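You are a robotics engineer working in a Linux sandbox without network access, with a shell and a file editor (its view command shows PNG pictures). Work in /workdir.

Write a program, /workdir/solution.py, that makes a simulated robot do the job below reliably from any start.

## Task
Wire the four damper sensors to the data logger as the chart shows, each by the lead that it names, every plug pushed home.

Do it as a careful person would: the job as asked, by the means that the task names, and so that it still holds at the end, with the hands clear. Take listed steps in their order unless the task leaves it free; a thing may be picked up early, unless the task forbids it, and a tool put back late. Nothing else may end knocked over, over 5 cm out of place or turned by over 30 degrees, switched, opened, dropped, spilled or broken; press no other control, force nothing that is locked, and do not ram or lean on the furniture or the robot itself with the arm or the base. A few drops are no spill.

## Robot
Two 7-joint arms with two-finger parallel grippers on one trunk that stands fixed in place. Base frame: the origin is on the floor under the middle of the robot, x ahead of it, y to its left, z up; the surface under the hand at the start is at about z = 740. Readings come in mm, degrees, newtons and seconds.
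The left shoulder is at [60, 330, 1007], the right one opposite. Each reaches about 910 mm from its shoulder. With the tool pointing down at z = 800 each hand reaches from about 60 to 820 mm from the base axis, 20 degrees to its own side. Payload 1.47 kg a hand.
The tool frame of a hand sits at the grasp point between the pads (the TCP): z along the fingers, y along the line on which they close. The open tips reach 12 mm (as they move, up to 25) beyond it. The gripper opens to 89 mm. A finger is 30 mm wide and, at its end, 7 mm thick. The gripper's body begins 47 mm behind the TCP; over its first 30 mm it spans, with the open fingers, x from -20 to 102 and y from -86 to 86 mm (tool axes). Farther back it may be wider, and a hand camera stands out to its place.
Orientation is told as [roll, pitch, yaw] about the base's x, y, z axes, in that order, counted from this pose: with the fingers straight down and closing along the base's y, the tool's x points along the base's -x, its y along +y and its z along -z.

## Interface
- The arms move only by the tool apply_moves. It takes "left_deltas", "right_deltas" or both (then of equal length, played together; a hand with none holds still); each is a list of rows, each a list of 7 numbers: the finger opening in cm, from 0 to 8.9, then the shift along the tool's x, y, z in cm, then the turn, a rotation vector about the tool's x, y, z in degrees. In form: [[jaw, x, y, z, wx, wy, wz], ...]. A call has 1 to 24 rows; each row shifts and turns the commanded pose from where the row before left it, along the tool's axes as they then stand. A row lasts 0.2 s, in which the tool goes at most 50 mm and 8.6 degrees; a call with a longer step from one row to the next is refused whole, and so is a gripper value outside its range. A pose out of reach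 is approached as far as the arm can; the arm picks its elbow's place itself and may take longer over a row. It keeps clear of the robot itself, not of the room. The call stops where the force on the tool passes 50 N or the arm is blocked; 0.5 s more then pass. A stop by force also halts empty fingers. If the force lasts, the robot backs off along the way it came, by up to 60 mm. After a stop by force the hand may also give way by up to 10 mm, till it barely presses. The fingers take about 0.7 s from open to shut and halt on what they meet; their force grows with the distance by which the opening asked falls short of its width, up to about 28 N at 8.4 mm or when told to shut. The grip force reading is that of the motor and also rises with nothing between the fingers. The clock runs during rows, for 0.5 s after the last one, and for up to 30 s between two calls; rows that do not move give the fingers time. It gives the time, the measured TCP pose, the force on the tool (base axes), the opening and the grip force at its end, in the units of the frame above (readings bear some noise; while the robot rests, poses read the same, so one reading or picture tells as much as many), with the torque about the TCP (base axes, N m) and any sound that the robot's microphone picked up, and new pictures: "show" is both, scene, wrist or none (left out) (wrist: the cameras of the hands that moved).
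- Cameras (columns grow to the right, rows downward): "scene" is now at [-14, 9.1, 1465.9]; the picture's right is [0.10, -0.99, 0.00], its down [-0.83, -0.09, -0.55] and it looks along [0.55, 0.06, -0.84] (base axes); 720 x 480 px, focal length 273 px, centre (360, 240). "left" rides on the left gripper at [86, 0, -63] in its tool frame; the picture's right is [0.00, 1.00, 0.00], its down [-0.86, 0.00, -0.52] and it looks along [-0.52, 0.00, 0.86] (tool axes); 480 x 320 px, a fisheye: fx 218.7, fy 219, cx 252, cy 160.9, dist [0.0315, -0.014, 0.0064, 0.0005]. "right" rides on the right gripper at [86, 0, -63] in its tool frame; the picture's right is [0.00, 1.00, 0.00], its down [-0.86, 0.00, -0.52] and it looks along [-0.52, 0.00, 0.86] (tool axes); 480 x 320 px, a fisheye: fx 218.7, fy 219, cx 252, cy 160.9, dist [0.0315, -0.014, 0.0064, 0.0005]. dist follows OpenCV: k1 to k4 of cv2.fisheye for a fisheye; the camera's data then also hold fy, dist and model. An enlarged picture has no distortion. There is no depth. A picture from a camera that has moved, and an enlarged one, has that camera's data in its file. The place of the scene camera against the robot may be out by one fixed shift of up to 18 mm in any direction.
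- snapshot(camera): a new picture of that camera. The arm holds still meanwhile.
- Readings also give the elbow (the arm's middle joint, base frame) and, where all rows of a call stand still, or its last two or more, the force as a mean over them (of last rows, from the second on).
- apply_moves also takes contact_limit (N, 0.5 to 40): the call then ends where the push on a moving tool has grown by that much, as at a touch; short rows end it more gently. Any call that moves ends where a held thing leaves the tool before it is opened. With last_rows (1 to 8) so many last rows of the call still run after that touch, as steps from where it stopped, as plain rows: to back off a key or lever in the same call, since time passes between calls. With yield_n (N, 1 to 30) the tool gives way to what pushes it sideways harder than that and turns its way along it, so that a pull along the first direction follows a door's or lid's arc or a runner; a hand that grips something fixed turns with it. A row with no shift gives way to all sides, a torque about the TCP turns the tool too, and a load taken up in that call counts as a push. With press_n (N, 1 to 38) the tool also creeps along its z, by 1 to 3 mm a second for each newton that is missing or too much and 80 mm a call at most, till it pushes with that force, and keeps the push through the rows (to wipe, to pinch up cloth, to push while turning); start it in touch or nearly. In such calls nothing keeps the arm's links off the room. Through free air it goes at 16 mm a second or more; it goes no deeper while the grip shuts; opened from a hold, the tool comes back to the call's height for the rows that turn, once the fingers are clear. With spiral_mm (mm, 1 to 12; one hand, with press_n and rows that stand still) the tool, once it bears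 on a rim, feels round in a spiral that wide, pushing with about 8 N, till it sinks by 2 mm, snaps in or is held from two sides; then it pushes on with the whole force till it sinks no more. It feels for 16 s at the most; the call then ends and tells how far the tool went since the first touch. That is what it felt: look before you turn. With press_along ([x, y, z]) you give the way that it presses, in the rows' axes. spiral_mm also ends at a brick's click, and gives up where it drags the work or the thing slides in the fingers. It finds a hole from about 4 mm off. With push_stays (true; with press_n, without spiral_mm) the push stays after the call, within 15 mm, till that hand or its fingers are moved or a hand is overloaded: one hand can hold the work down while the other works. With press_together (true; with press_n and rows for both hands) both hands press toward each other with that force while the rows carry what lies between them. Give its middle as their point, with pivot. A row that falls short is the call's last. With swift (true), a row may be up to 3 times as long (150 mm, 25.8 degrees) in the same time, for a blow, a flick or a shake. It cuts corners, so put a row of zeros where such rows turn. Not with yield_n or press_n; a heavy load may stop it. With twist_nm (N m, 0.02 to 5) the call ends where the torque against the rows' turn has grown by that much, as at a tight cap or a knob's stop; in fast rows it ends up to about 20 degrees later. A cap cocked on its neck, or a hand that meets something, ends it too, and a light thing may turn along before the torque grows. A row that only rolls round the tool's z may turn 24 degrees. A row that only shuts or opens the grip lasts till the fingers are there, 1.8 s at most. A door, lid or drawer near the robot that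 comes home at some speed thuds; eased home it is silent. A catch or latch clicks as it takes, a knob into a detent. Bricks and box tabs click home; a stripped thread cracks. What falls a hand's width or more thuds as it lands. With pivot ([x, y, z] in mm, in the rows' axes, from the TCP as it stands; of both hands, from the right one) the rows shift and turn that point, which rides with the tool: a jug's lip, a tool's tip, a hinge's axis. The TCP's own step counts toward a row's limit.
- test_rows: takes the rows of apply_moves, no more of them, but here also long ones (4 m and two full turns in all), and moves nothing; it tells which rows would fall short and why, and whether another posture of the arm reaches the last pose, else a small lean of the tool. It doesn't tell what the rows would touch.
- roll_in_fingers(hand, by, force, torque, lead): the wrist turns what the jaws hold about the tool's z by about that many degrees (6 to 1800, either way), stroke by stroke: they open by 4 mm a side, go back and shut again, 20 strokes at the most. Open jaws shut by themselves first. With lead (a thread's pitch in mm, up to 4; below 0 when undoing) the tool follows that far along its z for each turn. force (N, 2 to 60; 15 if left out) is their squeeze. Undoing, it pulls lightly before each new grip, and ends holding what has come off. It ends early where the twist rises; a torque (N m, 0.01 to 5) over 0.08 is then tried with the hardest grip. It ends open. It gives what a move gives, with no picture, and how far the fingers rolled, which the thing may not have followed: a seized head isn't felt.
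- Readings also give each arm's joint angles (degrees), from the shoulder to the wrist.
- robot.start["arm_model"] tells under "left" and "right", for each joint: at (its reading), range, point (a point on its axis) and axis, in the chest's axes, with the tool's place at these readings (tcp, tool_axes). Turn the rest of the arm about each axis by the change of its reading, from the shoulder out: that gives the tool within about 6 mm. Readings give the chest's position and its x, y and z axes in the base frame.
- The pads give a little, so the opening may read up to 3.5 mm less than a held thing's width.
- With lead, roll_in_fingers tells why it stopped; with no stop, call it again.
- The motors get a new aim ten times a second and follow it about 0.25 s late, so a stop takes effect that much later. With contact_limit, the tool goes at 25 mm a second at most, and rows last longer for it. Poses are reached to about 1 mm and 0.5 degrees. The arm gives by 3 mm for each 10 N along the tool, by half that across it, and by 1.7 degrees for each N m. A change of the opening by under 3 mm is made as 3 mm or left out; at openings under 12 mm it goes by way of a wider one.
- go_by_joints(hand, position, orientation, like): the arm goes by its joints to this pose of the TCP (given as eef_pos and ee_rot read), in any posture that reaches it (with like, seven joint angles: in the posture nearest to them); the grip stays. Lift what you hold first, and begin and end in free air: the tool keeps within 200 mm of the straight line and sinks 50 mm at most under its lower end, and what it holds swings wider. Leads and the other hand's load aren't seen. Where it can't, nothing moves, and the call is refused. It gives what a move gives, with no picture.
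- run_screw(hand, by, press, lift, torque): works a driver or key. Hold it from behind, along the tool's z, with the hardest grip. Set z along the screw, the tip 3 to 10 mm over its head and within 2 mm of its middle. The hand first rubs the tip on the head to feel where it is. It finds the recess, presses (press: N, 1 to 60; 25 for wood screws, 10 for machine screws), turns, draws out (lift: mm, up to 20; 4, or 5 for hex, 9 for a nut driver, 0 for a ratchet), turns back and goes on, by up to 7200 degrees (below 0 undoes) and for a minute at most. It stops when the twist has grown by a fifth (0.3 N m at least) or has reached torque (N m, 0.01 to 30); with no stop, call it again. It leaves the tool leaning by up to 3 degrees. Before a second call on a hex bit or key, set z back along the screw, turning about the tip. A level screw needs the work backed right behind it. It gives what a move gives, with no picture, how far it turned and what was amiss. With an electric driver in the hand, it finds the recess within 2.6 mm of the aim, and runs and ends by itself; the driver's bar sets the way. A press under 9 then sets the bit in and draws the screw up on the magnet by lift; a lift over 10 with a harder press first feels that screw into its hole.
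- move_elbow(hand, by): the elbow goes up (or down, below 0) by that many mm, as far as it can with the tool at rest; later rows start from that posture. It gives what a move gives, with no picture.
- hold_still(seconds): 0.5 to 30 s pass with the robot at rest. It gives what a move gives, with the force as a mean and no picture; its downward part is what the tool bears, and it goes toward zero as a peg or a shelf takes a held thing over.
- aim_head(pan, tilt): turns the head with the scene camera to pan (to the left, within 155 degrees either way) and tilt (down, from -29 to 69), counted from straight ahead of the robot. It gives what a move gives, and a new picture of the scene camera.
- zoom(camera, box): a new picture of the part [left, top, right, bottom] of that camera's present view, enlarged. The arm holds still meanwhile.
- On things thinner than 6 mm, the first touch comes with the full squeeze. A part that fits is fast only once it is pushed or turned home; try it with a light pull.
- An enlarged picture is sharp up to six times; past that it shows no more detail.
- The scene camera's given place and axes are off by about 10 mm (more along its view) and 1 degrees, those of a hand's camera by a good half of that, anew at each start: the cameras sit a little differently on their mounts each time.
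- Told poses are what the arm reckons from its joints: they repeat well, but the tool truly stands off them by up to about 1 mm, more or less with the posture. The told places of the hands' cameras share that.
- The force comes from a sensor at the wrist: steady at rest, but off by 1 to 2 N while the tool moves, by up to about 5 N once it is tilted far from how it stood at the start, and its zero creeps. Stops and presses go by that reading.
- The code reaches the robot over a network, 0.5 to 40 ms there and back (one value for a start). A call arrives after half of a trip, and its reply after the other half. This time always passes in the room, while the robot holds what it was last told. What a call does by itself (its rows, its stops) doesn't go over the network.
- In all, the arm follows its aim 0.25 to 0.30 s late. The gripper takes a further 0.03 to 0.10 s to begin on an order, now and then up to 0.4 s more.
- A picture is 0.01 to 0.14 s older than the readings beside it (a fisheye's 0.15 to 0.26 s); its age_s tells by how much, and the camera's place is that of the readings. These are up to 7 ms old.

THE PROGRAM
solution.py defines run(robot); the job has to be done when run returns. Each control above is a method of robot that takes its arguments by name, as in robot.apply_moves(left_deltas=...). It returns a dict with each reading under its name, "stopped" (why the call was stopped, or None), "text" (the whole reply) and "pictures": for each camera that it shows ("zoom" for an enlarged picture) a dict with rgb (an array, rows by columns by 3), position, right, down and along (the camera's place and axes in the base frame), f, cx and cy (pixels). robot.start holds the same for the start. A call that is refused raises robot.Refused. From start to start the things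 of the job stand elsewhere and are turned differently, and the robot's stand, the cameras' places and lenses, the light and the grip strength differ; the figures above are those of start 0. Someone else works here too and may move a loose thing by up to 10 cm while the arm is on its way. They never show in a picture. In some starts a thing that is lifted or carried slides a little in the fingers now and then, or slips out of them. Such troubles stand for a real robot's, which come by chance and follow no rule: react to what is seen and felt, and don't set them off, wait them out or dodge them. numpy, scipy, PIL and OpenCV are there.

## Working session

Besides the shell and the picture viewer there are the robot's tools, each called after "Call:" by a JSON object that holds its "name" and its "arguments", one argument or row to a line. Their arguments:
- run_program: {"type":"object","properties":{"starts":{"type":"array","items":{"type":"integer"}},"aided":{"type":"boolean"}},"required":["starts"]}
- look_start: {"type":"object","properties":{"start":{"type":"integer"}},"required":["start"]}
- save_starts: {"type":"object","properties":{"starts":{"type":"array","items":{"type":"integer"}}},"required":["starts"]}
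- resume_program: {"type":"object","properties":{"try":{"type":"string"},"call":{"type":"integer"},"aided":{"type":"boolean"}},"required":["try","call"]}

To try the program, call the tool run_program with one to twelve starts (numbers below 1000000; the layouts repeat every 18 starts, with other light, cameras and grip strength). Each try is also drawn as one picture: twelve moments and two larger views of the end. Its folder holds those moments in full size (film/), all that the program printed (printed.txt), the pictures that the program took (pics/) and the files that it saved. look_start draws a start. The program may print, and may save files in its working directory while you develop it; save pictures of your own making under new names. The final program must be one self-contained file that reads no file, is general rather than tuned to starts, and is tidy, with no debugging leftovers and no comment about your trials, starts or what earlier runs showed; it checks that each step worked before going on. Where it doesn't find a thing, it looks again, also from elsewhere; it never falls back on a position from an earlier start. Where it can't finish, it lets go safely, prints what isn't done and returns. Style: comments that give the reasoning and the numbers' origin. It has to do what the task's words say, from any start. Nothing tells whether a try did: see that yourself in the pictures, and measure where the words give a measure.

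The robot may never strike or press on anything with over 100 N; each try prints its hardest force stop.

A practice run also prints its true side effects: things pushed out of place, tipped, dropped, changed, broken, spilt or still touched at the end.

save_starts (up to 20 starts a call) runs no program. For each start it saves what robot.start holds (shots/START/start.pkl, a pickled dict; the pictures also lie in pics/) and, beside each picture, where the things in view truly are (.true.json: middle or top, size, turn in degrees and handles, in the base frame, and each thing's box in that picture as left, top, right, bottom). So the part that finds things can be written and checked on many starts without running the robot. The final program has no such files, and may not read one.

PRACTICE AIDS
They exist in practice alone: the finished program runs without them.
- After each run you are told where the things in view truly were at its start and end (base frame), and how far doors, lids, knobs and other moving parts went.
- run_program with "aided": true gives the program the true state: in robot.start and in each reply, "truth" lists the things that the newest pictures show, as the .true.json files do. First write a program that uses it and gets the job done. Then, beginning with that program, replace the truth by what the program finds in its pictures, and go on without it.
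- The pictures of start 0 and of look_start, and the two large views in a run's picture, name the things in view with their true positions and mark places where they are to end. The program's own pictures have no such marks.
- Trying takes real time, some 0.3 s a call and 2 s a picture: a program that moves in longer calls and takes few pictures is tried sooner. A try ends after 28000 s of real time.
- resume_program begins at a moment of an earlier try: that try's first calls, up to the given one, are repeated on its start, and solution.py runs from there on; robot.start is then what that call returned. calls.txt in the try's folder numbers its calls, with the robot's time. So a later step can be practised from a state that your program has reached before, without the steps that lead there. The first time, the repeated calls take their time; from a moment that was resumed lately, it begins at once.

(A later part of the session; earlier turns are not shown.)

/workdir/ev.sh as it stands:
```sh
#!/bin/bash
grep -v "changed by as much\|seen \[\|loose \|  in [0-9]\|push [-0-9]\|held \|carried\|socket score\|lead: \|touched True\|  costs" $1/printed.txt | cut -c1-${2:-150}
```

Call:
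{"name": "run_program", "arguments": {
  "starts": [18,20,24,27,30,32,28,29],
  "aided": true
}}

```text
start 18: the program ran to its end; ended at 406 s after 371 calls; force stops 0; side effects: none; picture: runs/016_start18/film.png
truly, at the start (base frame, mm): yellow lead middle [405.0, 35.0, 744.0]; yellow plug middle [399.0, 301.0, 747.0], turned -97.0 degrees; yellow plug middle [417.0, -233.0, 747.0], turned -73.0 degrees; blue lead middle [406.0, -58.0, 761.0]; blue plug middle [531.0, 151.0, 839.0], turned 43.0 degrees; blue plug middle [356.0, -314.0, 747.0], turned -118.0 degrees; green lead middle [443.0, 131.0, 744.0]; green plug middle [403.0, 398.0, 747.0], turned -95.0 degrees; green plug middle [482.0, -135.0, 747.0], turned -66.0 degrees; red lead middle [387.0, 104.0, 743.0]; red plug middle [443.0, 366.0, 747.0], turned -97.0 degrees; red plug middle [336.0, -158.0, 747.0], turned -100.0 degrees
truly, at the end (base frame, mm): yellow lead middle [405.0, 181.0, 770.0]; yellow plug middle [492.0, 380.0, 785.0], turned -125.0 degrees; yellow plug middle [492.0, 81.0, 785.0], turned 162.0 degrees; blue lead middle [402.0, 86.0, 759.0]; blue plug middle [492.0, 279.0, 785.0], turned 62.0 degrees; blue plug middle [493.0, -43.0, 785.0], turned 132.0 degrees; green lead middle [403.0, 7.0, 760.0]; green plug middle [493.0, 143.0, 785.0], turned 117.0 degrees; green plug middle [493.0, -180.0, 785.0], turned -34.0 degrees; red lead middle [405.0, -76.0, 767.0]; red plug middle [493.0, 20.0, 785.0], turned 85.0 degrees; red plug middle [493.0, -279.0, 785.0], turned 40.0 degrees
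   2.1] [-0.1 -0.2] 0.2  
      held 0.50 cov 0.00 [-9.  -0.  19.5] (-3.4) red [ 493.4 -279.7  783.9] d 16 yaw -0 pitch -2.2 err [ 0.4  0.3 -0.1] tilt 91
    judged 9.9 snap True [-2.5 -0.5  1.3]
      in 3: 1.00 [ 0.3 -1.9  0.1]
      in 5: 1.01 [ 0.3 -1.1  0.1]
      in 1: 0.84 [-0.4 -0.8 -0. ]
      in 2: 1.01 [ 0.6 -0.8  0.1]
      in 4: 1.03 [ 0.7 -0.4 -0. ]
      in 0: 0.97 [ 0.6  1.  -0. ]
      in 7: 0.96 [ 0.1  1.9 -0. ]
      seen [('g', 0.66)]
      loose green [ 396.7 -134.4  747.9] d 113 yaw -133 pitch -0.8 err [-0.3 -0.4  0.9] tilt 90
  t 364.9 entered [0, 1, 2, 3, 4, 5, 7] home [0, 1, 2, 3, 4, 5, 7]
      costs [('g', 6, 219)]
  taking green 6
      seen [('r', 0.15), ('r', -0.05), ('r', 0.15), ('g', 0.97)]
      seen [('r', -0.0), ('g', 0.89)]
      stereo 0.91 green [ 397.2 -131.4  747.3] d 112 yaw -130 pitch -1.4 err [0.2 2.6 0.3] tilt 90
    grasp s -7.0 jaw 26.0 sweep (50, 0) bite 2.3 in way 0 (plain 167) lack -16 [   0.   -0. -130.]
    gripped 15.1 bite 3.1 27.9
      held 0.73 cov 0.02 [-8.8 -1.4 22.6] (-2.1) green [ 395.7 -131.1  838.3] d 113 yaw -130 pitch -0.6 err [-0.3  1.9 -0.7] tilt 90
    carried [ 0.5  0.1 -0.5] 15.1
      STOP apply_moves stopped in row 5 (right hand): the force on the tool changed by as much as was asked; the commanded pose now l
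      held 0.70 cov 0.00 [-10.   -0.   22.5] (-4.2) green [ 484.1 -179.   776.8] d 25 yaw -0 pitch -0.8 err [ 1.1 -0.  -0.2] tilt 90
    touched True [ 0.1 -0.2 -0.4] tip [ 1.9  1.  -7.9] mouth [ 1.9  0.3 -1.2] 0.83
      push 1.7 [-5.  -2.   4.3] [-0.1  0.4] 0.1  
      push 2.7 [-7.8 -1.6  3. ] [-0.1  0.4] 0.5  
      push 3.5 [-10.7  -1.1   2.7] [-0.2  0.6] 0.3  
      push 4.0 [-15.   -0.9   3.6] [0.1 0.4] 0.4  
      push 4.8 [-18.3  -1.8   3.7] [-0.1  0.3] 0.5  
      push 5.3 [-21.2  -0.3   1.5] [-0.1  0.4] 0.4  
      push 9.4 [-17.3  -0.4  -1.3] [0.1 0.7] -0.1 snap 
      push 9.5 [-24.6  -1.4   1.4] [0.1 0.6] 0.2  
      held 0.77 cov 0.00 [-9.7 -0.1 22.6] (-1.8) green [ 493.3 -179.7  784.2] d 16 yaw 0 pitch -1.0 err [ 0.3  0.3 -0.8] tilt 90
    judged 9.1 snap True [-2.3 -1.   0.9]
      in 3: 0.99 [ 0.4 -1.9  0.1]
      in 5: 1.00 [ 0.2 -1.2  0.1]
      in 1: 0.83 [-0.6 -1.2 -0. ]
      in 2: 1.01 [ 0.8 -0.6  0.1]
      in 4: 1.03 [ 0.5 -0.4  0.2]
      in 0: 0.97 [0.3 0.7 0.2]
      in 7: 0.93 [0.1 2.4 0.1]
      in 6: 0.96 [0.2 0.2 0.1]
      seen []
  t 405.7 entered [0, 1, 2, 3, 4, 5, 6, 7] home [0, 1, 2, 3, 4, 5, 6, 7]
all four leads are plugged in and pushed home

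start 20: the program ran to its end; ended at 372 s after 341 calls; force stops 0; side effects: none; picture: runs/016_start20/film.png
truly, at the start (base frame, mm): yellow lead middle [436.0, 12.0, 744.0]; yellow plug middle [396.0, 272.0, 747.0], turned -55.0 degrees; yellow plug middle [491.0, -249.0, 747.0], turned -132.0 degrees; blue lead middle [359.0, 94.0, 743.0]; blue plug middle [340.0, 363.0, 747.0], turned -81.0 degrees; blue plug middle [378.0, -175.0, 747.0], turned -94.0 degrees; green lead middle [427.0, -48.0, 745.0]; green plug middle [458.0, 217.0, 747.0], turned 119.0 degrees; green plug middle [396.0, -314.0, 747.0], turned -73.0 degrees; red lead middle [439.0, 109.0, 746.0]; red plug middle [399.0, 373.0, 747.0], turned -56.0 degrees; red plug middle [427.0, -159.0, 750.0], turned -21.0 degrees; wiring chart middle [787.0, 8.0, 923.0], turned -104.0 degrees
truly, at the end (base frame, mm): yellow lead middle [391.0, 141.0, 762.0]; yellow plug middle [493.0, 330.0, 785.0], turned -89.0 degrees; yellow plug middle [493.0, 31.0, 785.0], turned -178.0 degrees; blue lead middle [375.0, 68.0, 760.0]; blue plug middle [492.0, 230.0, 784.0], turned 14.0 degrees; blue plug middle [493.0, -93.0, 785.0], turned 103.0 degrees; green lead middle [387.0, -69.0, 760.0]; green plug middle [493.0, 93.0, 785.0], turned 3.0 degrees; green plug middle [493.0, -230.0, 785.0], turned -120.0 degrees; red lead middle [397.0, -135.0, 763.0]; red plug middle [493.0, -31.0, 785.0], turned 68.0 degrees; red plug middle [493.0, -330.0, 785.0], turned -91.0 degrees
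.3 snap 
      push 9.6 [-13.8  -0.5   0.4] [-0.1  0.4] 0.4  
      push 9.7 [-21.6  -0.5   4. ] [-0.   0.5] 0.5  
      held 0.74 cov 0.00 [-8.7  0.2 23.3] (-1.2) green [ 493.1 -229.4  784.8] d 17 yaw -0 pitch -0.8 err [ 0.1  0.6 -0.2] tilt 90
    judged 10.0 snap True [-3.5 -1.4  1.8]
      in 3: 1.01 [ 0.5 -0.2  0.1]
      in 4: 1.05 [0.8 0.4 0.2]
      in 2: 1.03 [-0.2  0.2  0.1]
      in 1: 0.93 [-0.5 -0.3 -0. ]
      in 0: 0.99 [ 0.7 -0.4  0.1]
      in 5: 1.00 [0.7 0.1 0.3]
      in 6: 0.98 [ 0.4 -0.   0.2]
      seen [('r', 0.91)]
      loose red [ 416.6 -342.   747.9] d 94 yaw -69 pitch -0.7 err [0.6 0.  0.9] tilt 90
  t 340.5 entered [0, 1, 2, 3, 4, 5, 6] home [0, 1, 2, 3, 4, 5, 6]
      costs [('r', 7, 18)]
  taking red 7
      seen [('r', 1.08)]
      seen [('r', 1.1)]
      stereo 1.06 red [ 417.2 -340.7  746.9] d 93 yaw -70 pitch -4.9 err [ 1.2  1.3 -0.1] tilt 90
    grasp s -7.0 jaw 26.0 sweep (0, 0) bite 6.1 in way 0 (plain 0) lack -26 [  0.  -0. -70.]
    gripped 15.2 bite 6.4 28.0
      held 0.92 cov 0.00 [-7.9  0.8 19.1] (-1.8) red [ 417.9 -340.8  841.1] d 93 yaw -70 pitch -0.7 err [0.9 1.2 0.1] tilt 90
    carried [-0.4 -0.2  0.1] 15.2
      STOP apply_moves stopped in row 5 (right hand): the force on the tool changed by as much as was asked; the commanded pose now l
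      held 0.57 cov 0.00 [-8.2  0.  19.1] (-2.3) red [ 483.7 -330.9  776.4] d 27 yaw 0 pitch -0.7 err [ 0.7  0.1 -0.6] tilt 90
    touched True [-1.4 -0.5  0. ] tip [ 0.3 -1.  -8.2] mouth [ 0.3  0.4 -0.8] 0.82
      push 1.9 [-5.4 -0.4  3.2] [-0.1  0.3] 0.2  
      push 3.0 [-7.4 -0.2  2.7] [-0.1  0.4] 0.1  
      push 3.6 [-11.2  -0.1   3.1] [-0.1  0.3] 0.4  
      push 4.5 [-16.2  -0.8   3.2] [-0.   0.2] 0.6  
      push 5.2 [-18.4  -1.2   1.8] [-0.1  0.2] 0.1  
      push 8.6 [-16.8   0.7  -0.7] [-0.2  0.3] 0.2 snap 
      push 9.3 [-19.9   0.4  -0.9] [-0.3  0.5] 0.3  
      push 9.3 [-25.7  -0.2   2.5] [-0.2  0.4] 0.5  
      held 0.58 cov 0.00 [-8.6  0.3 19.1] (-2.6) red [ 493.4 -329.3  784.6] d 17 yaw -0 pitch -0.8 err [ 0.4  0.7 -0.4] tilt 90
    judged 9.8 snap True [-3.2 -1.   2. ]
      in 3: 1.01 [ 0.6 -0.2 -0. ]
      in 4: 1.04 [0.6 0.5 0.1]
      in 2: 1.02 [0.  0.2 0.2]
      in 1: 0.92 [-0.8 -0.4  0.2]
      in 0: 0.99 [ 0.4 -0.4  0. ]
      in 5: 1.00 [0.4 0.3 0.1]
      in 6: 0.99 [0.1 0.1 0.2]
      in 7: 0.99 [0.1 0.1 0.2]
      seen []
  t 372.1 entered [0, 1, 2, 3, 4, 5, 6, 7] home [0, 1, 2, 3, 4, 5, 6, 7]
all four leads are plugged in and pushed home

start 24: the program ran to its end; ended at 592 s after 500 calls; force stops 0; side effects: none; picture: runs/016_start24/film.png
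truly, at the start (base frame, mm): yellow lead middle [496.0, 78.0, 744.0]; yellow plug middle [498.0, 346.0, 747.0], turned -119.0 degrees; yellow plug middle [500.0, -190.0, 747.0], turned -32.0 degrees; blue lead middle [339.0, -57.0, 743.0]; blue plug middle [369.0, 211.0, 747.0], turned -93.0 degrees; blue plug middle [307.0, -325.0, 747.0], turned -104.0 degrees; green lead middle [474.0, 5.0, 743.0]; green plug middle [485.0, 273.0, 747.0], turned -98.0 degrees; green plug middle [470.0, -262.0, 747.0], turned -79.0 degrees; red lead middle [384.0, 60.0, 743.0]; red plug middle [383.0, 329.0, 747.0], turned -89.0 degrees; red plug middle [382.0, -210.0, 747.0], turned -90.0 degrees; wiring chart middle [799.0, 59.0, 923.0], turned -83.0 degrees
truly, at the end (base frame, mm): yellow lead middle [372.0, 226.0, 760.0]; yellow plug middle [493.0, 380.0, 785.0], turned -39.0 degrees; yellow plug middle [493.0, 81.0, 785.0], turned 95.0 degrees; blue lead middle [326.0, 86.0, 751.0]; blue plug middle [384.0, 287.0, 747.0], turned -3.0 degrees; blue plug middle [493.0, -43.0, 785.0], turned 168.0 degrees; green lead middle [377.0, -20.0, 757.0]; green plug middle [493.0, 143.0, 785.0], turned 21.0 degrees; green plug middle [493.0, -180.0, 784.0], turned 130.0 degrees; red lead middle [373.0, -124.0, 758.0]; red plug middle [493.0, 19.0, 784.0], turned -29.0 degrees; red plug middle [493.0, -280.0, 785.0], turned -147.0 degrees
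-0.1 -0.8  0.2]
      in 5: 1.02 [0.  0.4 0. ]
      in 0: 0.98 [ 0.5 -0.8  0. ]
      in 2: 1.02 [-0.2  0.5  0.3]
      seen [('b', 0.96)]
      loose blue [382.3 286.3 747.7] d 125 yaw 33 pitch 0.4 err [-1.7  0.3  0.7] tilt 90
  t 534.0 entered [0, 2, 3, 4, 5, 6, 7] home [0, 2, 3, 4, 5, 6, 7]
      costs [('b', 1, 1945)]
  taking blue 1
      seen [('b', 0.94)]
      seen [('b', 1.01)]
      stereo 0.98 blue [384.  287.6 745.9] d 124 yaw 33 pitch -2.0 err [-0.   1.6 -1.1] tilt 90
    grasp s -7.0 jaw 26.0 sweep (0, 20) bite 2.3 in way 0 (plain 0) lack -76 [ 0. -0. 33.]
    gripped 14.8 bite 3.1 27.9
      held 0.18 blue [384.1 287.1 839. ] d 124 yaw 33 pitch -1.5 err [ 0.1  0.1 -0. ] tilt 90
    laying at [377. 284. 766.] from [377. 283. 748.]
      STOP apply_moves stopped in row 8 (left hand): the force on the tool changed by as much as was asked; the commanded pose now li
trying again: the blue plug has slipped
      in 3: 1.04 [0.2 0.6 0.2]
      in 4: 1.04 [-0.5  0.6  0.1]
      in 6: 1.00 [-0.6  0.1  0.2]
      in 7: 0.99 [-0.1 -0.7  0.3]
      in 5: 1.02 [0.1 0.9 0.1]
      in 0: 0.99 [ 0.4 -0.9  0.1]
      in 2: 1.02 [0.1 0.5 0.1]
      seen [('b', 0.97)]
      loose blue [382.3 287.6 747.9] d 125 yaw 34 pitch -1.4 err [-1.7 -0.4  0.9] tilt 90
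  t 555.7 entered [0, 2, 3, 4, 5, 6, 7] home [0, 2, 3, 4, 5, 6, 7]
      costs [('b', 1, 2455)]
  taking blue 1
      seen [('b', 0.93)]
      seen [('b', 1.01)]
      stereo 0.97 blue [383.7 288.1 746.6] d 124 yaw 33 pitch -1.9 err [-0.3  0.1 -0.4] tilt 90
    grasp s -7.0 jaw 26.0 sweep (0, 0) bite 6.1 in way 0 (plain 0) lack -75 [ 0. -0. 33.]
    gripped 15.2 bite 5.8 27.7
      held 0.17 blue [384.8 288.8 841. ] d 123 yaw 33 pitch -2.3 err [ 0.8  0.8 -0. ] tilt 90
    laying at [377. 284. 766.] from [377. 284. 748.]
trying again: the blue plug has slipped
      in 3: 1.05 [0.2 0.8 0.4]
      in 4: 1.04 [-0.6  0.7  0.3]
      in 6: 1.00 [-0.6  0.   0.2]
      in 7: 0.99 [-0.1 -0.8  0.2]
      in 5: 1.01 [-0.   0.7  0.2]
      in 0: 0.99 [ 0.5 -0.9  0. ]
      in 2: 1.01 [-0.   0.5  0.2]
      seen [('b', 0.97)]
      loose blue [381.8 287.2 747.9] d 126 yaw 33 pitch -0.8 err [-2.2  0.2  0.9] tilt 90
  t 576.7 entered [0, 2, 3, 4, 5, 6, 7] home [0, 2, 3, 4, 5, 6, 7]
      costs []
      seen []
      seen [('b', 0.59)]
      seen []
      seen []
      loose blue [382.5 285.5 746.9] d 125 yaw 36 pitch 1.3 err [-1.5 -1.5 -0.1] tilt 90
      costs []
not done: socket 2 from the left has no plug pushed home

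start 27: the program ran to its end; ended at 332 s after 286 calls; force stops 0; side effects: none; picture: runs/016_start27/film.png
truly, at the start (base frame, mm): yellow lead middle [522.0, 6.0, 744.0]; yellow plug middle [511.0, 273.0, 747.0], turned -116.0 degrees; yellow plug middle [541.0, -259.0, 748.0], turned -79.0 degrees; blue lead middle [327.0, -119.0, 743.0]; blue plug middle [326.0, 151.0, 747.0], turned -86.0 degrees; blue plug middle [329.0, -388.0, 747.0], turned -96.0 degrees; green lead middle [519.0, -111.0, 743.0]; green plug middle [483.0, 153.0, 747.0], turned -94.0 degrees; green plug middle [545.0, -375.0, 747.0], turned -76.0 degrees; red lead middle [469.0, -198.0, 743.0]; red plug middle [417.0, 67.0, 747.0], turned -75.0 degrees; red plug middle [521.0, -462.0, 747.0], turned -80.0 degrees; wiring chart middle [845.0, 1.0, 923.0], turned -87.0 degrees
truly, at the end (base frame, mm): yellow lead middle [485.0, 32.0, 762.0]; yellow plug middle [543.0, 230.0, 785.0], turned 63.0 degrees; yellow plug middle [543.0, -69.0, 785.0], turned 48.0 degrees; blue lead middle [390.0, -51.0, 752.0]; blue plug middle [543.0, 130.0, 785.0], turned -69.0 degrees; blue plug middle [331.0, -309.0, 747.0], turned 149.0 degrees; green lead middle [428.0, -154.0, 750.0]; green plug middle [543.0, -7.0, 784.0], turned -15.0 degrees; green plug middle [525.0, -371.0, 747.0], turned -102.0 degrees; red lead middle [437.0, -267.0, 749.0]; red plug middle [543.0, -131.0, 785.0], turned -18.0 degrees; red plug middle [530.0, -488.0, 747.0], turned -146.0 degrees
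grees; another posture of the arm reaches the last pose)
      reach right right hand would fall short: row 2, 3, 4, 5, 6 (row 2: joint 2, 7 at its end (1 is at the shoulder); short by 192.0 mm and 19.0 degrees; another posture of the arm reaches the last pose)
      reach right right hand would fall short: row 2, 3, 4, 5, 6 (row 2: joint 2, 7 at its end (1 is at the shoulder); short by 202.0 mm and 19.0 degrees; another posture of the arm reaches the last pose)
      miss 3.3 twist 0.3
      seen [('y', 1.09)]
      seen [('y', 1.14)]
      stereo 1.09 yellow [ 493.3 -218.6  748.7] d 67 yaw -78 pitch -3.3 err [-0.7 -1.6  1.7] tilt 90
    grasp s -7.0 jaw 19.5 sweep (0, 0) bite 6.1 in way 0 (plain 0) lack -1 [  0.  -0. -78.]
    gripped 14.8 bite 5.9 27.5
      held 1.01 cov 0.00 [-6.4 -0.2 19.7] (-3.2) yellow [ 493.4 -218.4  840. ] d 66 yaw -78 pitch -2.4 err [ 0.4 -1.4 -1. ] tilt 90
    carried [-0.1 -0.8 -0.5] 15.1
      STOP apply_moves stopped in row 6 (left hand): the force on the tool changed by as much as was asked; the commanded pose now li
      held 1.03 cov 0.00 [-5.1  0.  19.1] (-3.6) yellow [533.3 -69.3 776.2] d 27 yaw -0 pitch -2.6 err [ 0.3 -0.3  0.2] tilt 90
    touched True [-0.9 -0.2 -0.3] tip [-0.2  0.2 -7.6] mouth [-0.2  0.4 -0.1] 0.80
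      push 2.6 [-2.8  1.9  3.3] [-0.1  1. ] -0.1  
      push 3.5 [-5.8  2.8  2.9] [0.1 1. ] 0.2  
      push 4.6 [-9.   3.6  1.9] [-0.   0.9] 0.4  
      push 5.2 [-10.4   2.7   0.6] [-0.   0.9] 0.2  
      push 9.5 [-10.5   2.7   0.8] [0.1 1. ] 0.0 snap 
      push 9.4 [-13.9   3.3   0.3] [0.1 1. ] 0.1  
      push 9.4 [-17.8   3.9   0.3] [0.1 1. ] 0.4  
      push 9.5 [-23.2   6.    1.7] [0. 1.] 0.2  
      held 1.07 cov 0.00 [-3.9  0.  18.2] (-3.1) yellow [541.7 -69.  785.8] d 19 yaw 0 pitch -1.2 err [-1.3 -0.   0.8] tilt 90
    judged 8.4 snap True [-2.8  1.   1. ]
      in 4: 1.04 [0.9 0.2 0.2]
      in 2: 1.07 [-0.3  0.3  0.3]
      in 1: 0.86 [ 0.1  0.  -0.1]
      in 0: 0.98 [ 0.4 -0.3  0.2]
      in 3: 1.05 [1.1 0.1 0.2]
      seen []
  t 319.2 entered [0, 1, 2, 3, 4] home [0, 1, 2, 3, 4]
      costs []
      seen []
      seen [('y', -0.04), ('y', 0.0)]
      miss 16.8 twist 3.7
      miss 17.0 twist 3.7
trying again: the right hand does not reach [ 430. -520.  988.]
stopped: the right hand does not reach [ 430. -520.  988.]
not done: socket 6 from the left has no plug pushed home
not done: socket 7 from the left has no plug pushed home
not done: socket 8 from the left has no plug pushed home

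start 30: the program ran to its end; ended at 379 s after 338 calls; force stops 0; side effects: none; picture: runs/016_start30/film.png
truly, at the start (base frame, mm): yellow lead middle [540.0, 91.0, 744.0]; yellow plug middle [531.0, 360.0, 747.0], turned -118.0 degrees; yellow plug middle [546.0, -178.0, 747.0], turned -63.0 degrees; blue lead middle [376.0, 123.0, 744.0]; blue plug middle [394.0, 383.0, 747.0], turned -96.0 degrees; blue plug middle [363.0, -139.0, 747.0], turned -108.0 degrees; green lead middle [516.0, -17.0, 743.0]; green plug middle [465.0, 246.0, 747.0], turned -86.0 degrees; green plug middle [532.0, -286.0, 747.0], turned -75.0 degrees; red lead middle [391.0, 82.0, 743.0]; red plug middle [347.0, 345.0, 747.0], turned -77.0 degrees; red plug middle [429.0, -184.0, 747.0], turned -87.0 degrees
truly, at the end (base frame, mm): yellow lead middle [437.0, 149.0, 761.0]; yellow plug middle [543.0, 330.0, 785.0], turned -90.0 degrees; yellow plug middle [543.0, 31.0, 785.0], turned -150.0 degrees; blue lead middle [425.0, 69.0, 761.0]; blue plug middle [543.0, 230.0, 785.0], turned -26.0 degrees; blue plug middle [543.0, -93.0, 785.0], turned 124.0 degrees; green lead middle [428.0, -70.0, 758.0]; green plug middle [543.0, 93.0, 785.0], turned 24.0 degrees; green plug middle [543.0, -230.0, 785.0], turned -127.0 degrees; red lead middle [442.0, -138.0, 767.0]; red plug middle [543.0, -31.0, 785.0], turned 10.0 degrees; red plug middle [543.0, -330.0, 785.0], turned 173.0 degrees
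 0.0  
      push 5.3 [-16.8  -0.9   2.9] [-0.   0.3] 0.5  
      push 9.3 [-14.5  -0.8  -0.1] [-0.2  0.7] 0.0 snap 
      push 9.4 [-20.9  -1.6   3.4] [-0.1  0.7] 0.4  
      held 0.56 cov 0.00 [-8.4 -0.3 19.8] (-2.0) green [ 542.8 -230.7  783.9] d 16 yaw 0 pitch -0.9 err [-0.2 -0.7 -1.1] tilt 90
    judged 10.0 snap True [-2.9 -0.1 -0.9]
      in 2: 1.01 [ 0.4 -0.2  0.2]
      in 1: 0.88 [0.3 0.1 0. ]
      in 4: 1.04 [ 0.9 -0.2  0.1]
      in 3: 1.00 [ 0.7 -0.5  0.2]
      in 0: 0.95 [0.5 0.4 0.2]
      in 5: 1.02 [ 0.8 -0.1  0.3]
      in 6: 0.98 [ 0.5 -0.1  0.2]
      seen [('r', 0.88)]
      loose red [ 415.6 -222.3  747.6] d 143 yaw -43 pitch -0.2 err [-0.4 -0.3  0.6] tilt 90
  t 346.8 entered [0, 1, 2, 3, 4, 5, 6] home [0, 1, 2, 3, 4, 5, 6]
      costs [('r', 7, 28)]
  taking red 7
      seen [('r', 1.03)]
      seen [('r', 1.07)]
      stereo 1.05 red [ 415.  -222.2  748.3] d 144 yaw -43 pitch -2.8 err [-1.  -0.2  1.3] tilt 90
    grasp s -7.0 jaw 19.5 sweep (0, 0) bite 6.1 in way 0 (plain 1) lack -72 [  0.  -0. -43.]
    gripped 15.1 bite 6.6 28.2
      held 0.96 cov 0.00 [-7.3  0.2 19.7] (-1.3) red [ 416.6 -221.5  841. ] d 142 yaw -43 pitch -0.9 err [-0.4 -0.5 -1. ] tilt 90
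    carried [-0.5  0.1  0.2] 15.1
      STOP apply_moves stopped in row 5 (right hand): the force on the tool changed by as much as was asked; the commanded pose now l
      held 0.71 cov 0.00 [-7.2  0.  19.6] (-2.0) red [ 533.3 -330.   776.9] d 26 yaw 0 pitch -1.0 err [ 0.3 -1.  -1.1] tilt 90
    touched True [-0.8  0.1  0.3] tip [ 1.3 -0.2 -7.6] mouth [ 1.3 -0.8 -1.2] 0.90
      push 1.8 [-3.5 -0.8  2.9] [0.2 0.8] -0.1  
      push 3.7 [-6.8 -1.3  3.4] [0.2 0.7] 0.1  
      push 4.6 [-10.   -1.6   3.3] [0.3 0.6] 0.4  
      push 5.3 [-12.3  -0.9   0.5] [0.2 0.6] 0.4  
      push 9.5 [-10.9   0.9  -0.6] [0.2 0.8] 0.0 snap 
      push 9.5 [-16.7   0.    0.6] [0.2 0.8] 0.4  
      push 9.6 [-24.2  -0.6   3.9] [0.1 0.7] 0.3  
      held 0.46 cov 0.00 [-7.6 -0.2 19.7] (-2.2) red [ 543.2 -330.6  784.3] d 16 yaw 0 pitch -1.1 err [ 0.2 -0.6 -0.7] tilt 90
    judged 9.9 snap True [-1.   0.2 -0.2]
      in 2: 1.02 [ 0.4 -0.1  0.1]
      in 1: 0.89 [0.2 0.1 0.1]
      in 4: 1.04 [0.9 0.1 0.1]
      in 3: 1.00 [ 0.8 -0.4  0. ]
      in 0: 0.95 [0.6 0.4 0.2]
      in 5: 1.02 [ 0.6 -0.1  0.3]
      in 6: 0.98 [0.2 0.1 0.2]
      in 7: 0.99 [-0.1  0.5  0.1]
      seen []
  t 378.8 entered [0, 1, 2, 3, 4, 5, 6, 7] home [0, 1, 2, 3, 4, 5, 6, 7]
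all four leads are plugged in and pushed home

start 32: the program ran to its end; ended at 380 s after 338 calls; force stops 0; side effects: none; picture: runs/016_start32/film.png
truly, at the start (base frame, mm): yellow lead middle [529.0, 90.0, 744.0]; yellow plug middle [523.0, 358.0, 747.0], turned -115.0 degrees; yellow plug middle [532.0, -176.0, 747.0], turned -148.0 degrees; blue lead middle [422.0, 89.0, 743.0]; blue plug middle [465.0, 356.0, 747.0], turned -94.0 degrees; blue plug middle [380.0, -177.0, 747.0], turned -107.0 degrees; green lead middle [518.0, -74.0, 745.0]; green plug middle [545.0, 193.0, 748.0], turned -95.0 degrees; green plug middle [496.0, -342.0, 747.0], turned -45.0 degrees; red lead middle [420.0, -124.0, 743.0]; red plug middle [418.0, 146.0, 748.0], turned -87.0 degrees; red plug middle [420.0, -393.0, 747.0], turned -89.0 degrees
truly, at the end (base frame, mm): yellow lead middle [452.0, 133.0, 761.0]; yellow plug middle [543.0, 330.0, 785.0], turned -41.0 degrees; yellow plug middle [543.0, 31.0, 785.0], turned 31.0 degrees; blue lead middle [425.0, 69.0, 761.0]; blue plug middle [543.0, 230.0, 785.0], turned -14.0 degrees; blue plug middle [543.0, -93.0, 785.0], turned 93.0 degrees; green lead middle [440.0, -55.0, 759.0]; green plug middle [542.0, 94.0, 785.0], turned 52.0 degrees; green plug middle [543.0, -230.0, 785.0], turned 161.0 degrees; red lead middle [435.0, -149.0, 758.0]; red plug middle [543.0, -31.0, 785.0], turned 44.0 degrees; red plug middle [543.0, -330.0, 785.0], turned 42.0 degrees
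sh 5.2 [-16.7   0.8   2. ] [-0.   0.3] 0.2  
      push 9.3 [-14.5  -0.5  -0.7] [-0.   0.6] 0.3 snap 
      push 9.5 [-20.6  -0.9   2.5] [-0.1  0.6] 0.2  
      held 0.69 cov 0.00 [-9.5 -0.  19.1] (-3.9) green [ 543.1 -231.2  784.3] d 17 yaw -0 pitch -2.4 err [ 0.1 -1.2 -0.7] tilt 91
    judged 9.8 snap True [-3.1 -0.1  1.8]
      in 4: 1.05 [ 0.9 -0.9  0.1]
      in 2: 1.01 [ 0.3 -0.6  0.2]
      in 1: 0.91 [0.4 0.  0.1]
      in 3: 1.01 [ 1.2 -1.4  0.2]
      in 0: 0.98 [ 0.9  1.3 -0. ]
      in 5: 1.03 [ 1.  -1.3 -0. ]
      in 6: 0.99 [ 0.3 -0.1  0.1]
      seen [('r', 0.94)]
      loose red [ 421.9 -401.5  746.5] d 139 yaw -81 pitch -0.9 err [ 3.9 -0.5 -0.5] tilt 90
  t 346.1 entered [0, 1, 2, 3, 4, 5, 6] home [0, 1, 2, 3, 4, 5, 6]
      costs [('r', 7, 27)]
  taking red 7
      seen [('r', 1.1)]
      seen [('r', 1.11)]
      stereo 1.04 red [ 417.5 -401.   749.1] d 144 yaw -81 pitch -2.3 err [-0.5  0.   2.1] tilt 90
    grasp s -7.0 jaw 26.0 sweep (0, 0) bite 6.1 in way 0 (plain 0) lack -82 [  0.  -0. -81.]
    gripped 14.8 bite 6.3 27.8
      held 1.07 cov 0.00 [-5.1  0.  18.7] (-3.6) red [ 417.6 -400.1  842.1] d 144 yaw -81 pitch -1.2 err [-0.4  0.9  0.1] tilt 90
    carried [0.  0.5 0.3] 15.2
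      STOP apply_moves stopped in row 5 (right hand): the force on the tool changed by as much as was asked; the commanded pose now l
      held 0.59 cov 0.00 [-6.2  0.1 18.7] (-2.9) red [ 533.  -330.5  776.6] d 28 yaw -0 pitch -1.3 err [-0.  -0.5  0.6] tilt 90
    touched True [-0.5  0.5  0.1] tip [-0.9 -0.2 -7.8] mouth [-0.9 -0.4 -0.2] 0.89
      push 2.0 [-2.8  0.3  2.8] [-0.   0.7] 0.0  
      push 3.7 [-6.4 -0.5  3.5] [-0.   0.8] 0.2  
      push 4.6 [-9.8 -0.8  2.8] [-0.1  0.7] 0.5  
      push 6.9 [-10.9  -1.2   0.6] [0. 1.] 0.3  
      push 9.5 [-11.5  -0.3  -0.1] [0.1 0.8] -0.1 snap 
      push 9.5 [-18.2  -1.1   1. ] [-0.   0.8] 0.3  
      push 9.5 [-25.6  -2.1   4.2] [-0.1  0.7] 0.4  
      held 0.63 cov 0.00 [-6.2  0.2 18.7] (-2.2) red [ 542.5 -330.6  785. ] d 18 yaw -0 pitch -1.2 err [-0.5 -0.6  0. ] tilt 90
    judged 9.5 snap True [-3.4  0.   1.6]
      in 4: 1.05 [ 0.7 -0.7  0.1]
      in 2: 1.01 [ 0.2 -0.4  0.3]
      in 1: 0.91 [0.5 0.1 0.2]
      in 3: 1.03 [ 1.2 -1.8  0.2]
      in 0: 0.97 [ 0.9  1.3 -0.1]
      in 5: 1.03 [ 0.8 -1.5 -0. ]
      in 6: 0.99 [ 0.4 -0.   0.2]
      in 7: 0.99 [ 1.   1.2 -0.1]
      seen []
  t 380.2 entered [0, 1, 2, 3, 4, 5, 6, 7] home [0, 1, 2, 3, 4, 5, 6, 7]
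all four leads are plugged in and pushed home

start 28: the program crashed; ended at 48 s after 48 calls; force stops 0; side effects: none; picture: runs/016_start28/film.png
truly, at the start (base frame, mm): yellow lead middle [350.0, 98.0, 743.0]; yellow plug middle [360.0, 368.0, 747.0], turned -135.0 degrees; yellow plug middle [347.0, -172.0, 748.0], turned -86.0 degrees; blue lead middle [369.0, 14.0, 743.0]; blue plug middle [422.0, 278.0, 747.0], turned -90.0 degrees; blue plug middle [317.0, -251.0, 747.0], turned -91.0 degrees; green lead middle [417.0, 205.0, 743.0]; green plug middle [402.0, 474.0, 747.0], turned -97.0 degrees; green plug middle [433.0, -64.0, 747.0], turned -75.0 degrees; red lead middle [271.0, 40.0, 743.0]; red plug middle [283.0, 309.0, 747.0], turned -89.0 degrees; red plug middle [260.0, -230.0, 747.0], turned -93.0 degrees; wiring chart middle [701.0, -21.0, 923.0], turned -91.0 degrees
truly, at the end (base frame, mm): yellow lead middle [350.0, 98.0, 743.0]; yellow plug middle [360.0, 368.0, 747.0], turned -135.0 degrees; yellow plug middle [347.0, -172.0, 748.0], turned -86.0 degrees; blue lead middle [369.0, 14.0, 743.0]; blue plug middle [422.0, 278.0, 747.0], turned -90.0 degrees; blue plug middle [317.0, -251.0, 747.0], turned -91.0 degrees; green lead middle [417.0, 205.0, 743.0]; green plug middle [402.0, 474.0, 747.0], turned -97.0 degrees; green plug middle [433.0, -64.0, 747.0], turned -75.0 degrees; red lead middle [271.0, 40.0, 743.0]; red plug middle [283.0, 309.0, 747.0], turned -89.0 degrees; red plug middle [260.0, -230.0, 747.0], turned -93.0 degrees; wiring chart middle [701.0, -21.0, 923.0], turned -91.0 degrees
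yellow lead: sensor 1 from the left to CH 2
blue lead: sensor 2 from the left to CH 4
green lead: sensor 3 from the left to CH 1
red lead: sensor 4 from the left to CH 3
    left fix [ 2.42 -0.25 -4.31  0.12 -0.02 -0.13]
      socket score 0.77 [434.71101505 428.3821245  802.8       ]
      socket score 0.63 [461.31502557 429.64886454 785.2       ]
looking again: a finger is not in sight
yellow lead: sensor 1 from the left to CH 2
blue lead: sensor 2 from the left to CH 4
green lead: sensor 3 from the left to CH 1
red lead: sensor 4 from the left to CH 3
    left fix [ 2.89 -0.54 -4.25  0.17 -0.01 -0.18]
      socket score 0.78 [435.30437116 428.36341257 801.8       ]
      socket score 0.63 [460.11958399 429.72012556 785.        ]
Traceback (most recent call last):
  File "solution.py", line 1408, in run
    job.prepare()
    ~~~~~~~~~~~^^
  File "solution.py", line 941, in prepare
    return self.study_rig()
           ~~~~~~~~~~~~~~^^
  File "solution.py", line 955, in study_rig
    ends = [self.measure_socket(hand, seen[k]) for hand, k in zip(self.hands, (0, -1))]
            ~~~~~~~~~~~~~~~~~~~^^^^^^^^^^^^^^^
  File "solution.py", line 965, in measure_socket
    hand.calibrate([rough - (140 + 20 * k) * X - 60 * k * hand.outward * Y + 75 * Z for k in (2, 1, 0)])
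    ~~~~~~~~~~~~~~^^^^^^^^^^^^^^^^^^^^^^^^^^^^^^^^^^^^^^^^^^^^^^^^^^^^^^^^^^^^^^^^^^^^^^^^^^^^^^^^^^^^^^
  File "solution.py", line 798, in calibrate
    self.fix = camera_fix(views[-1], corners, finger_corners(views), 6, 0.6)
                                              ~~~~~~~~~~~~~~^^^^^^^
  File "solution.py", line 612, in finger_corners
    edge = np.polyfit(rows, [np.flatnonzero(finger[row])[-(side > 0)] + (side > 0) for row in rows], 1)
                                            ~~~~~~^^^^^
IndexError: index 482 is out of bounds for axis 0 with size 480

start 29: the program ran to its end; ended at 385 s after 357 calls; force stops 0; side effects: none; picture: runs/016_start29/film.png
truly, at the start (base frame, mm): yellow lead middle [335.0, -38.0, 743.0]; yellow plug middle [325.0, 231.0, 747.0], turned -100.0 degrees; yellow plug middle [345.0, -308.0, 747.0], turned -77.0 degrees; blue lead middle [252.0, 70.0, 743.0]; blue plug middle [230.0, 339.0, 747.0], turned -82.0 degrees; blue plug middle [273.0, -199.0, 747.0], turned -92.0 degrees; green lead middle [424.0, 3.0, 743.0]; green plug middle [423.0, 266.0, 747.0], turned -89.0 degrees; green plug middle [386.0, -257.0, 747.0], turned -90.0 degrees; red lead middle [379.0, 113.0, 744.0]; red plug middle [325.0, 377.0, 747.0], turned -71.0 degrees; red plug middle [436.0, -147.0, 748.0], turned -85.0 degrees; wiring chart middle [734.0, 2.0, 923.0], turned -82.0 degrees
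truly, at the end (base frame, mm): yellow lead middle [337.0, 197.0, 759.0]; yellow plug middle [442.0, 380.0, 785.0], turned 21.0 degrees; yellow plug middle [443.0, 81.0, 785.0], turned 173.0 degrees; blue lead middle [325.0, 120.0, 760.0]; blue plug middle [443.0, 280.0, 785.0], turned -78.0 degrees; blue plug middle [443.0, -43.0, 785.0], turned -156.0 degrees; green lead middle [328.0, -19.0, 759.0]; green plug middle [443.0, 143.0, 785.0], turned 29.0 degrees; green plug middle [443.0, -180.0, 785.0], turned 52.0 degrees; red lead middle [347.0, -87.0, 760.0]; red plug middle [443.0, 20.0, 785.0], turned 53.0 degrees; red plug middle [443.0, -280.0, 786.0], turned -4.0 degrees
 4.0  
      push 9.6 [-14.1   0.7   0.1] [-0.1  0.6] 4.3 snap 
      push 9.6 [-21.2  -0.5   3.3] [-0.1  0.7] 4.0  
      held 0.70 cov 0.00 [-8.   0.3 23.4] (-2.4) green [ 442.  -179.6  784.7] d 15 yaw -0 pitch -0.3 err [-1.   0.4 -0.3] tilt 90
    judged 9.4 snap True [-2.6  0.   1.5]
      in 3: 1.04 [ 0.3 -0.1  0.2]
      in 4: 1.05 [0.5 1.  0.2]
      in 5: 1.03 [0.2 0.4 0.2]
      in 0: 0.99 [ 0.3 -0.9 -0. ]
      in 2: 1.03 [0.2 0.3 0.3]
      in 1: 0.98 [-0.2  0.   0.1]
      in 6: 1.02 [ 0.6 -0.1  0.1]
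      seen [('r', 0.9)]
      loose red [ 386.6 -225.   746.8] d 71 yaw -49 pitch 0.0 err [-1.4  0.  -1.2] tilt 87
  t 353.3 entered [0, 1, 2, 3, 4, 5, 6] home [0, 1, 2, 3, 4, 5, 6]
      costs [('r', 7, 14)]
  taking red 7
      seen [('r', 1.07)]
      seen [('r', 1.11)]
      stereo 1.03 red [ 388.  -224.2  749.3] d 69 yaw -50 pitch 0.7 err [-0.   0.8  1.3] tilt 87
    grasp s -7.0 jaw 26.0 sweep (0, 0) bite 6.1 in way 0 (plain 0) lack -9 [  0.   0. -50.]
    gripped 14.7 bite 5.8 27.9
      held 1.08 cov 0.00 [-7.7  0.8 19.2] (0.5) red [ 389.6 -224.8  841. ] d 68 yaw -50 pitch 1.8 err [0.6 0.2 0. ] tilt 87
    carried [ 0.2  0.8 -0.2] 15.2
      STOP apply_moves stopped in row 6 (right hand): the force on the tool changed by as much as was asked; the commanded pose now l
      held 0.51 cov 0.00 [-7.1  0.1 19.4] (0.1) red [ 433.  -280.6  777.5] d 24 yaw -1 pitch 1.7 err [ 0.   0.4 -0.5] tilt 87
    touched True [-0.4  0.6 -0.5] tip [ 3.  -1.2 -8.3] mouth [ 3.   0.1 -1.1] 0.92
      push 1.2 [-4.4 -0.8  4. ] [-0.2  0.1] 0.0  
      push 2.3 [-7.4 -0.2  4.6] [-0.3  0.4] 0.2  
      push 2.7 [-10.3   0.1   2.4] [-0.3  0.5] 0.6  
      push 4.0 [-13.2   1.3   1.1] [-0.4  0.4] 0.2  
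      push 4.7 [-16.7   1.7   1.2] [-0.6  0.4] 0.6  
      push 5.2 [-22.3  -0.7   5.1] [-0.4  0.1] 0.2  
      push 9.3 [-15.6   1.5  -4.3] [-0.3  0.2] 0.0 snap 
      push 9.3 [-23.5  -0.1   1.4] [-0.4  0.2] 0.0  
      held 0.57 cov 0.00 [-7.5  0.3 19.3] (-0.5) red [ 442.7 -279.5  785. ] d 14 yaw -1 pitch 0.7 err [-0.3  0.5 -1. ] tilt 88
    judged 9.7 snap True [-0.6  0.9  0.1]
      in 3: 1.04 [ 0.3 -0.2  0.1]
      in 4: 1.05 [0.6 0.8 0.2]
      in 5: 1.03 [0.5 0.3 0.3]
      in 0: 0.99 [ 0.1 -1.   0.1]
      in 2: 1.02 [0.2 0.3 0.2]
      in 1: 0.98 [-0.  -0.   0.1]
      in 6: 1.02 [ 0.5 -0.   0.1]
      in 7: 0.98 [ 0.7 -0.6  0.2]
      seen []
  t 384.8 entered [0, 1, 2, 3, 4, 5, 6, 7] home [0, 1, 2, 3, 4, 5, 6, 7]
all four leads are plugged in and pushed home
```

```bash
cd /workdir; sed -i 's/grep -v "seen/grep -v "changed by as much\\|seen/' ev.sh; ./ev.sh runs/016_start27 200 | head -80; grep "seen\|loose" runs/016_start27/printed.txt | head -12 | cut -c1-250; ls runs/016_start28/pics
```

```text
    left fix [ 5.46 -0.11  1.23  0.02  0.09 -0.02]
    right fix [ 3.67  3.58 -5.94  0.1  -0.02 -0.24]
    rig [ 560.4 -100.4  785. ] -0.25 659.4 scene fix [ 0.4 21.5  0.3  0.  -0.  -1.3]
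  t 28.3 entered [] home []
  sliding out yellow 3
      stereo 1.01 yellow [ 540.2 -258.8  749.3] d 20 yaw -81 pitch -3.5 err [-0.8  0.2  1.3] tilt 89
    slide 28 touch -0.7
      stereo 1.10 yellow [ 518.9 -261.8  744.1] d 41 yaw -85 pitch -5.3 err [ 0.9 -0.8 -3.9] tilt 89
    slide 43 touch -0.8
      stereo 1.10 yellow [ 484.  -263.1  746.8] d 76 yaw -88 pitch -2.4 err [-0.  -0.1 -1.2] tilt 89
  t 61.6 entered [] home []
  sliding out yellow 0
      stereo 1.09 yellow [512.3 272.9 746.5] d 50 yaw 97 pitch -0.4 err [ 1.3 -0.1 -0.5] tilt 90
    slide 35 touch -0.6
      stereo 1.04 yellow [479.6 272.7 746. ] d 82 yaw 99 pitch -0.7 err [ 0.6  0.7 -1. ] tilt 90
  t 82.0 entered [] home []
  taking yellow 3
      reach right right hand would fall short: row 2, 3, 4, 5, 6 (row 2: joint 2, 7 at its end (1 is at the shoulder); short by 182.0 mm and 21.0 degrees; another posture of the arm reaches the last p
      reach right right hand would fall short: row 2, 3, 4, 5, 6 (row 2: joint 2, 7 at its end (1 is at the shoulder); short by 178.0 mm and 23.0 degrees; another posture of the arm reaches the last p
      reach right right hand would fall short: row 2, 3, 4, 5, 6 (row 2: joint 2, 7 at its end (1 is at the shoulder); short by 187.0 mm and 22.0 degrees; another posture of the arm reaches the last p
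      miss 19.1 twist 0.2
      miss 15.8 twist 0.3
trying again: the left hand does not reach [ 485. -263.  860.]
  t 100.5 entered [] home []
  taking red 4
      stereo 1.11 red [416.3  68.3 747.3] d 145 yaw 101 pitch -3.7 err [-0.7  1.3  0.3] tilt 90
    grasp s -7.0 jaw 26.0 sweep (0, 0) bite 6.1 in way 0 (plain 0) lack -74 [  0.  -0. 101.]
    gripped 14.8 bite 6.3 27.7
    judged 8.7 snap True [-0.8 -0.3  0.3]
  t 136.3 entered [4] home [4]
  taking yellow 3
      reach right right hand would fall short: row 2, 3, 4, 5, 6 (row 2: joint 2, 7 at its end (1 is at the shoulder); short by 183.0 mm and 22.0 degrees; another posture of the arm reaches the last p
      reach right right hand would fall short: row 2, 3, 4, 5, 6 (row 2: joint 2, 7 at its end (1 is at the shoulder); short by 179.0 mm and 23.0 degrees; another posture of the arm reaches the last p
      reach right right hand would fall short: row 2, 3, 4, 5, 6 (row 2: joint 2, 7 at its end (1 is at the shoulder); short by 188.0 mm and 23.0 degrees; another posture of the arm reaches the last p
      reach left left hand would fall short: row 6, 8 (row 6: the arm is stretched; short by 4.0 mm and 1.0 degrees; another posture of the arm reaches the last pose)
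      miss 4.6 twist 0.2
      miss 15.6 twist 0.2
      miss 14.9 twist 0.2
trying again: the left hand does not reach [ 484. -261.  860.]
  t 154.8 entered [4] home [4]
  taking yellow 3
      reach right right hand would fall short: row 2, 3, 4, 5, 6 (row 2: joint 2, 7 at its end (1 is at the shoulder); short by 183.0 mm and 21.0 degrees; another posture of the arm reaches the last p
      reach right right hand would fall short: row 2, 3, 4, 5, 6 (row 2: joint 2, 7 at its end (1 is at the shoulder); short by 179.0 mm and 23.0 degrees; another posture of the arm reaches the last p
      reach right right hand would fall short: row 2, 3, 4, 5, 6 (row 2: joint 2, 7 at its end (1 is at the shoulder); short by 188.0 mm and 23.0 degrees; another posture of the arm reaches the last p
      miss 14.7 twist 0.4
      miss 14.7 twist 0.2
trying again: the left hand does not reach [ 482. -261.  860.]
  t 172.4 entered [4] home [4]
  taking green 2
      stereo 1.04 green [482.6 153.4 751.1] d 79 yaw 96 pitch -1.0 err [-0.4 -0.6  4.1] tilt 90
    grasp s -7.0 jaw 26.0 sweep (0, 0) bite 5.8 in way 7 (plain 7) lack -10 [ 0. -0. 96.]
    gripped 14.8 bite 6.0 27.3
    judged 9.3 snap True [-0.7 -0.3  0.3]
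  t 206.6 entered [2, 4] home [2, 4]
  taking blue 1
      stereo 1.07 blue [325.6 152.4 747.1] d 236 yaw 90 pitch -2.9 err [-0.4  1.4  0.1] tilt 90
    grasp s -7.0 jaw 26.0 sweep (0, 0) bite 6.1 in way 0 (plain 0) lack -169 [ 0. -0. 90.]
    gripped 14.8 bite 5.9 28.0
    judged 9.4 snap True [-3.   0.3  1.3]
  t 240.3 entered [1, 2, 4] home [1, 2, 4]
  taking yellow 0
      stereo 1.07 yellow [479.1 272.6 750.1] d 83 yaw 101 pitch -3.7 err [ 0.1 -0.4  3.1] tilt 90
    grasp s -7.0 jaw 26.0 sweep (0, 0) bite 8.3 in way 0 (plain 0) lack -12 [  0.  -0. 101.]
    gripped 15.1 bite 7.5 27.6
    judged 9.2 snap True [-3.3 -0.3  1.1]
  t 273.5 entered [0, 1, 2, 4] home [0, 1, 2, 4]
  taking yellow 3
      reach right right hand would fall short: row 2, 3, 4, 5, 6 (row 2: joint 2, 7 at its end (1 is at the shoulder); short by 196.0 mm and 17.0 degrees; another posture of the arm reaches the last p
      reach right right hand would fall short: row 2, 3, 4, 5, 6 (row 2: joint 2, 7 at its end (1 is at the shoulder); short by 192.0 mm and 19.0 degrees; another posture of the arm reaches the last p
      reach right right hand would fall short: row 2, 3, 4, 5, 6 (row 2: joint 2, 7 at its end (1 is at the shoulder); short by 202.0 mm and 19.0 degrees; another posture of the arm reaches the last p
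      miss 3.3 twist 0.3
      stereo 1.09 yellow [ 493.3 -218.6  748.7] d 67 yaw -78 pitch -3.3 err [-0.7 -1.6  1.7] tilt 90
    grasp s -7.0 jaw 19.5 sweep (0, 0) bite 6.1 in way 0 (plain 0) lack -1 [  0.  -0. -78.]
    gripped 14.8 bite 5.9 27.5
    judged 8.4 snap True [-2.8  1.   1. ]
  t 319.2 entered [0, 1, 2, 3, 4] home [0, 1, 2, 3, 4]
      miss 16.8 twist 3.7
      miss 17.0 twist 3.7
trying again: the right hand does not reach [ 430. -520.  988.]
stopped: the right hand does not reach [ 430. -520.  988.]
      seen [('r', 0.99), ('y', 1.06), ('y', 1.04), ('g', 1.0), ('b', 0.9)]
      loose yellow [ 540.3 -259.8  747.8] d 19 yaw -81 pitch 0.3 err [-0.7 -0.8 -0.2] tilt 89
      loose yellow [513.7 272.6 747.4] d 48 yaw 96 pitch -0.1 err [ 2.7 -0.4  0.4] tilt 90
      loose green [484.8 152.9 747.3] d 77 yaw 93 pitch 0.9 err [ 1.8 -0.1  0.3] tilt 90
      loose red [418.6  67.4 747.6] d 143 yaw 100 pitch 0.2 err [1.6 0.4 0.6] tilt 90
      loose blue [327.9 151.7 747.7] d 234 yaw 89 pitch 0.3 err [1.9 0.7 0.7] tilt 90
      seen [('y', 1.12)]
      seen [('y', 1.08)]
      seen [('y', 1.09)]
      seen [('y', 1.08)]
      seen [('y', 1.08)]
      seen [('y', 1.07)]
000_left.json
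000_left.png
000_right.json
000_right.png
000_scene.json
000_scene.png
001_left.json
001_left.png
002_right.json
002_right.png
005_scene.json
005_scene.png
006_zoom.json
006_zoom.png
007_zoom.json
007_zoom.png
008_zoom.json
008_zoom.png
009_zoom.json
009_zoom.png
010_zoom.json
010_zoom.png
013_zoom.json
013_zoom.png
015_zoom.json
015_zoom.png
017_zoom.json
017_zoom.png
019_zoom.json
019_zoom.png
023_zoom.json
023_zoom.png
025_zoom.json
025_zoom.png
027_zoom.json
027_zoom.png
031_scene.json
031_scene.png
032_zoom.json
032_zoom.png
033_zoom.json
033_zoom.png
034_zoom.json
034_zoom.png
035_zoom.json
035_zoom.png
036_zoom.json
036_zoom.png
039_zoom.json
039_zoom.png
041_zoom.json
041_zoom.png
043_zoom.json
043_zoom.png
045_zoom.json
045_zoom.png
049_zoom.json
049_zoom.png
051_zoom.json
051_zoom.png
053_zoom.json
053_zoom.png
```

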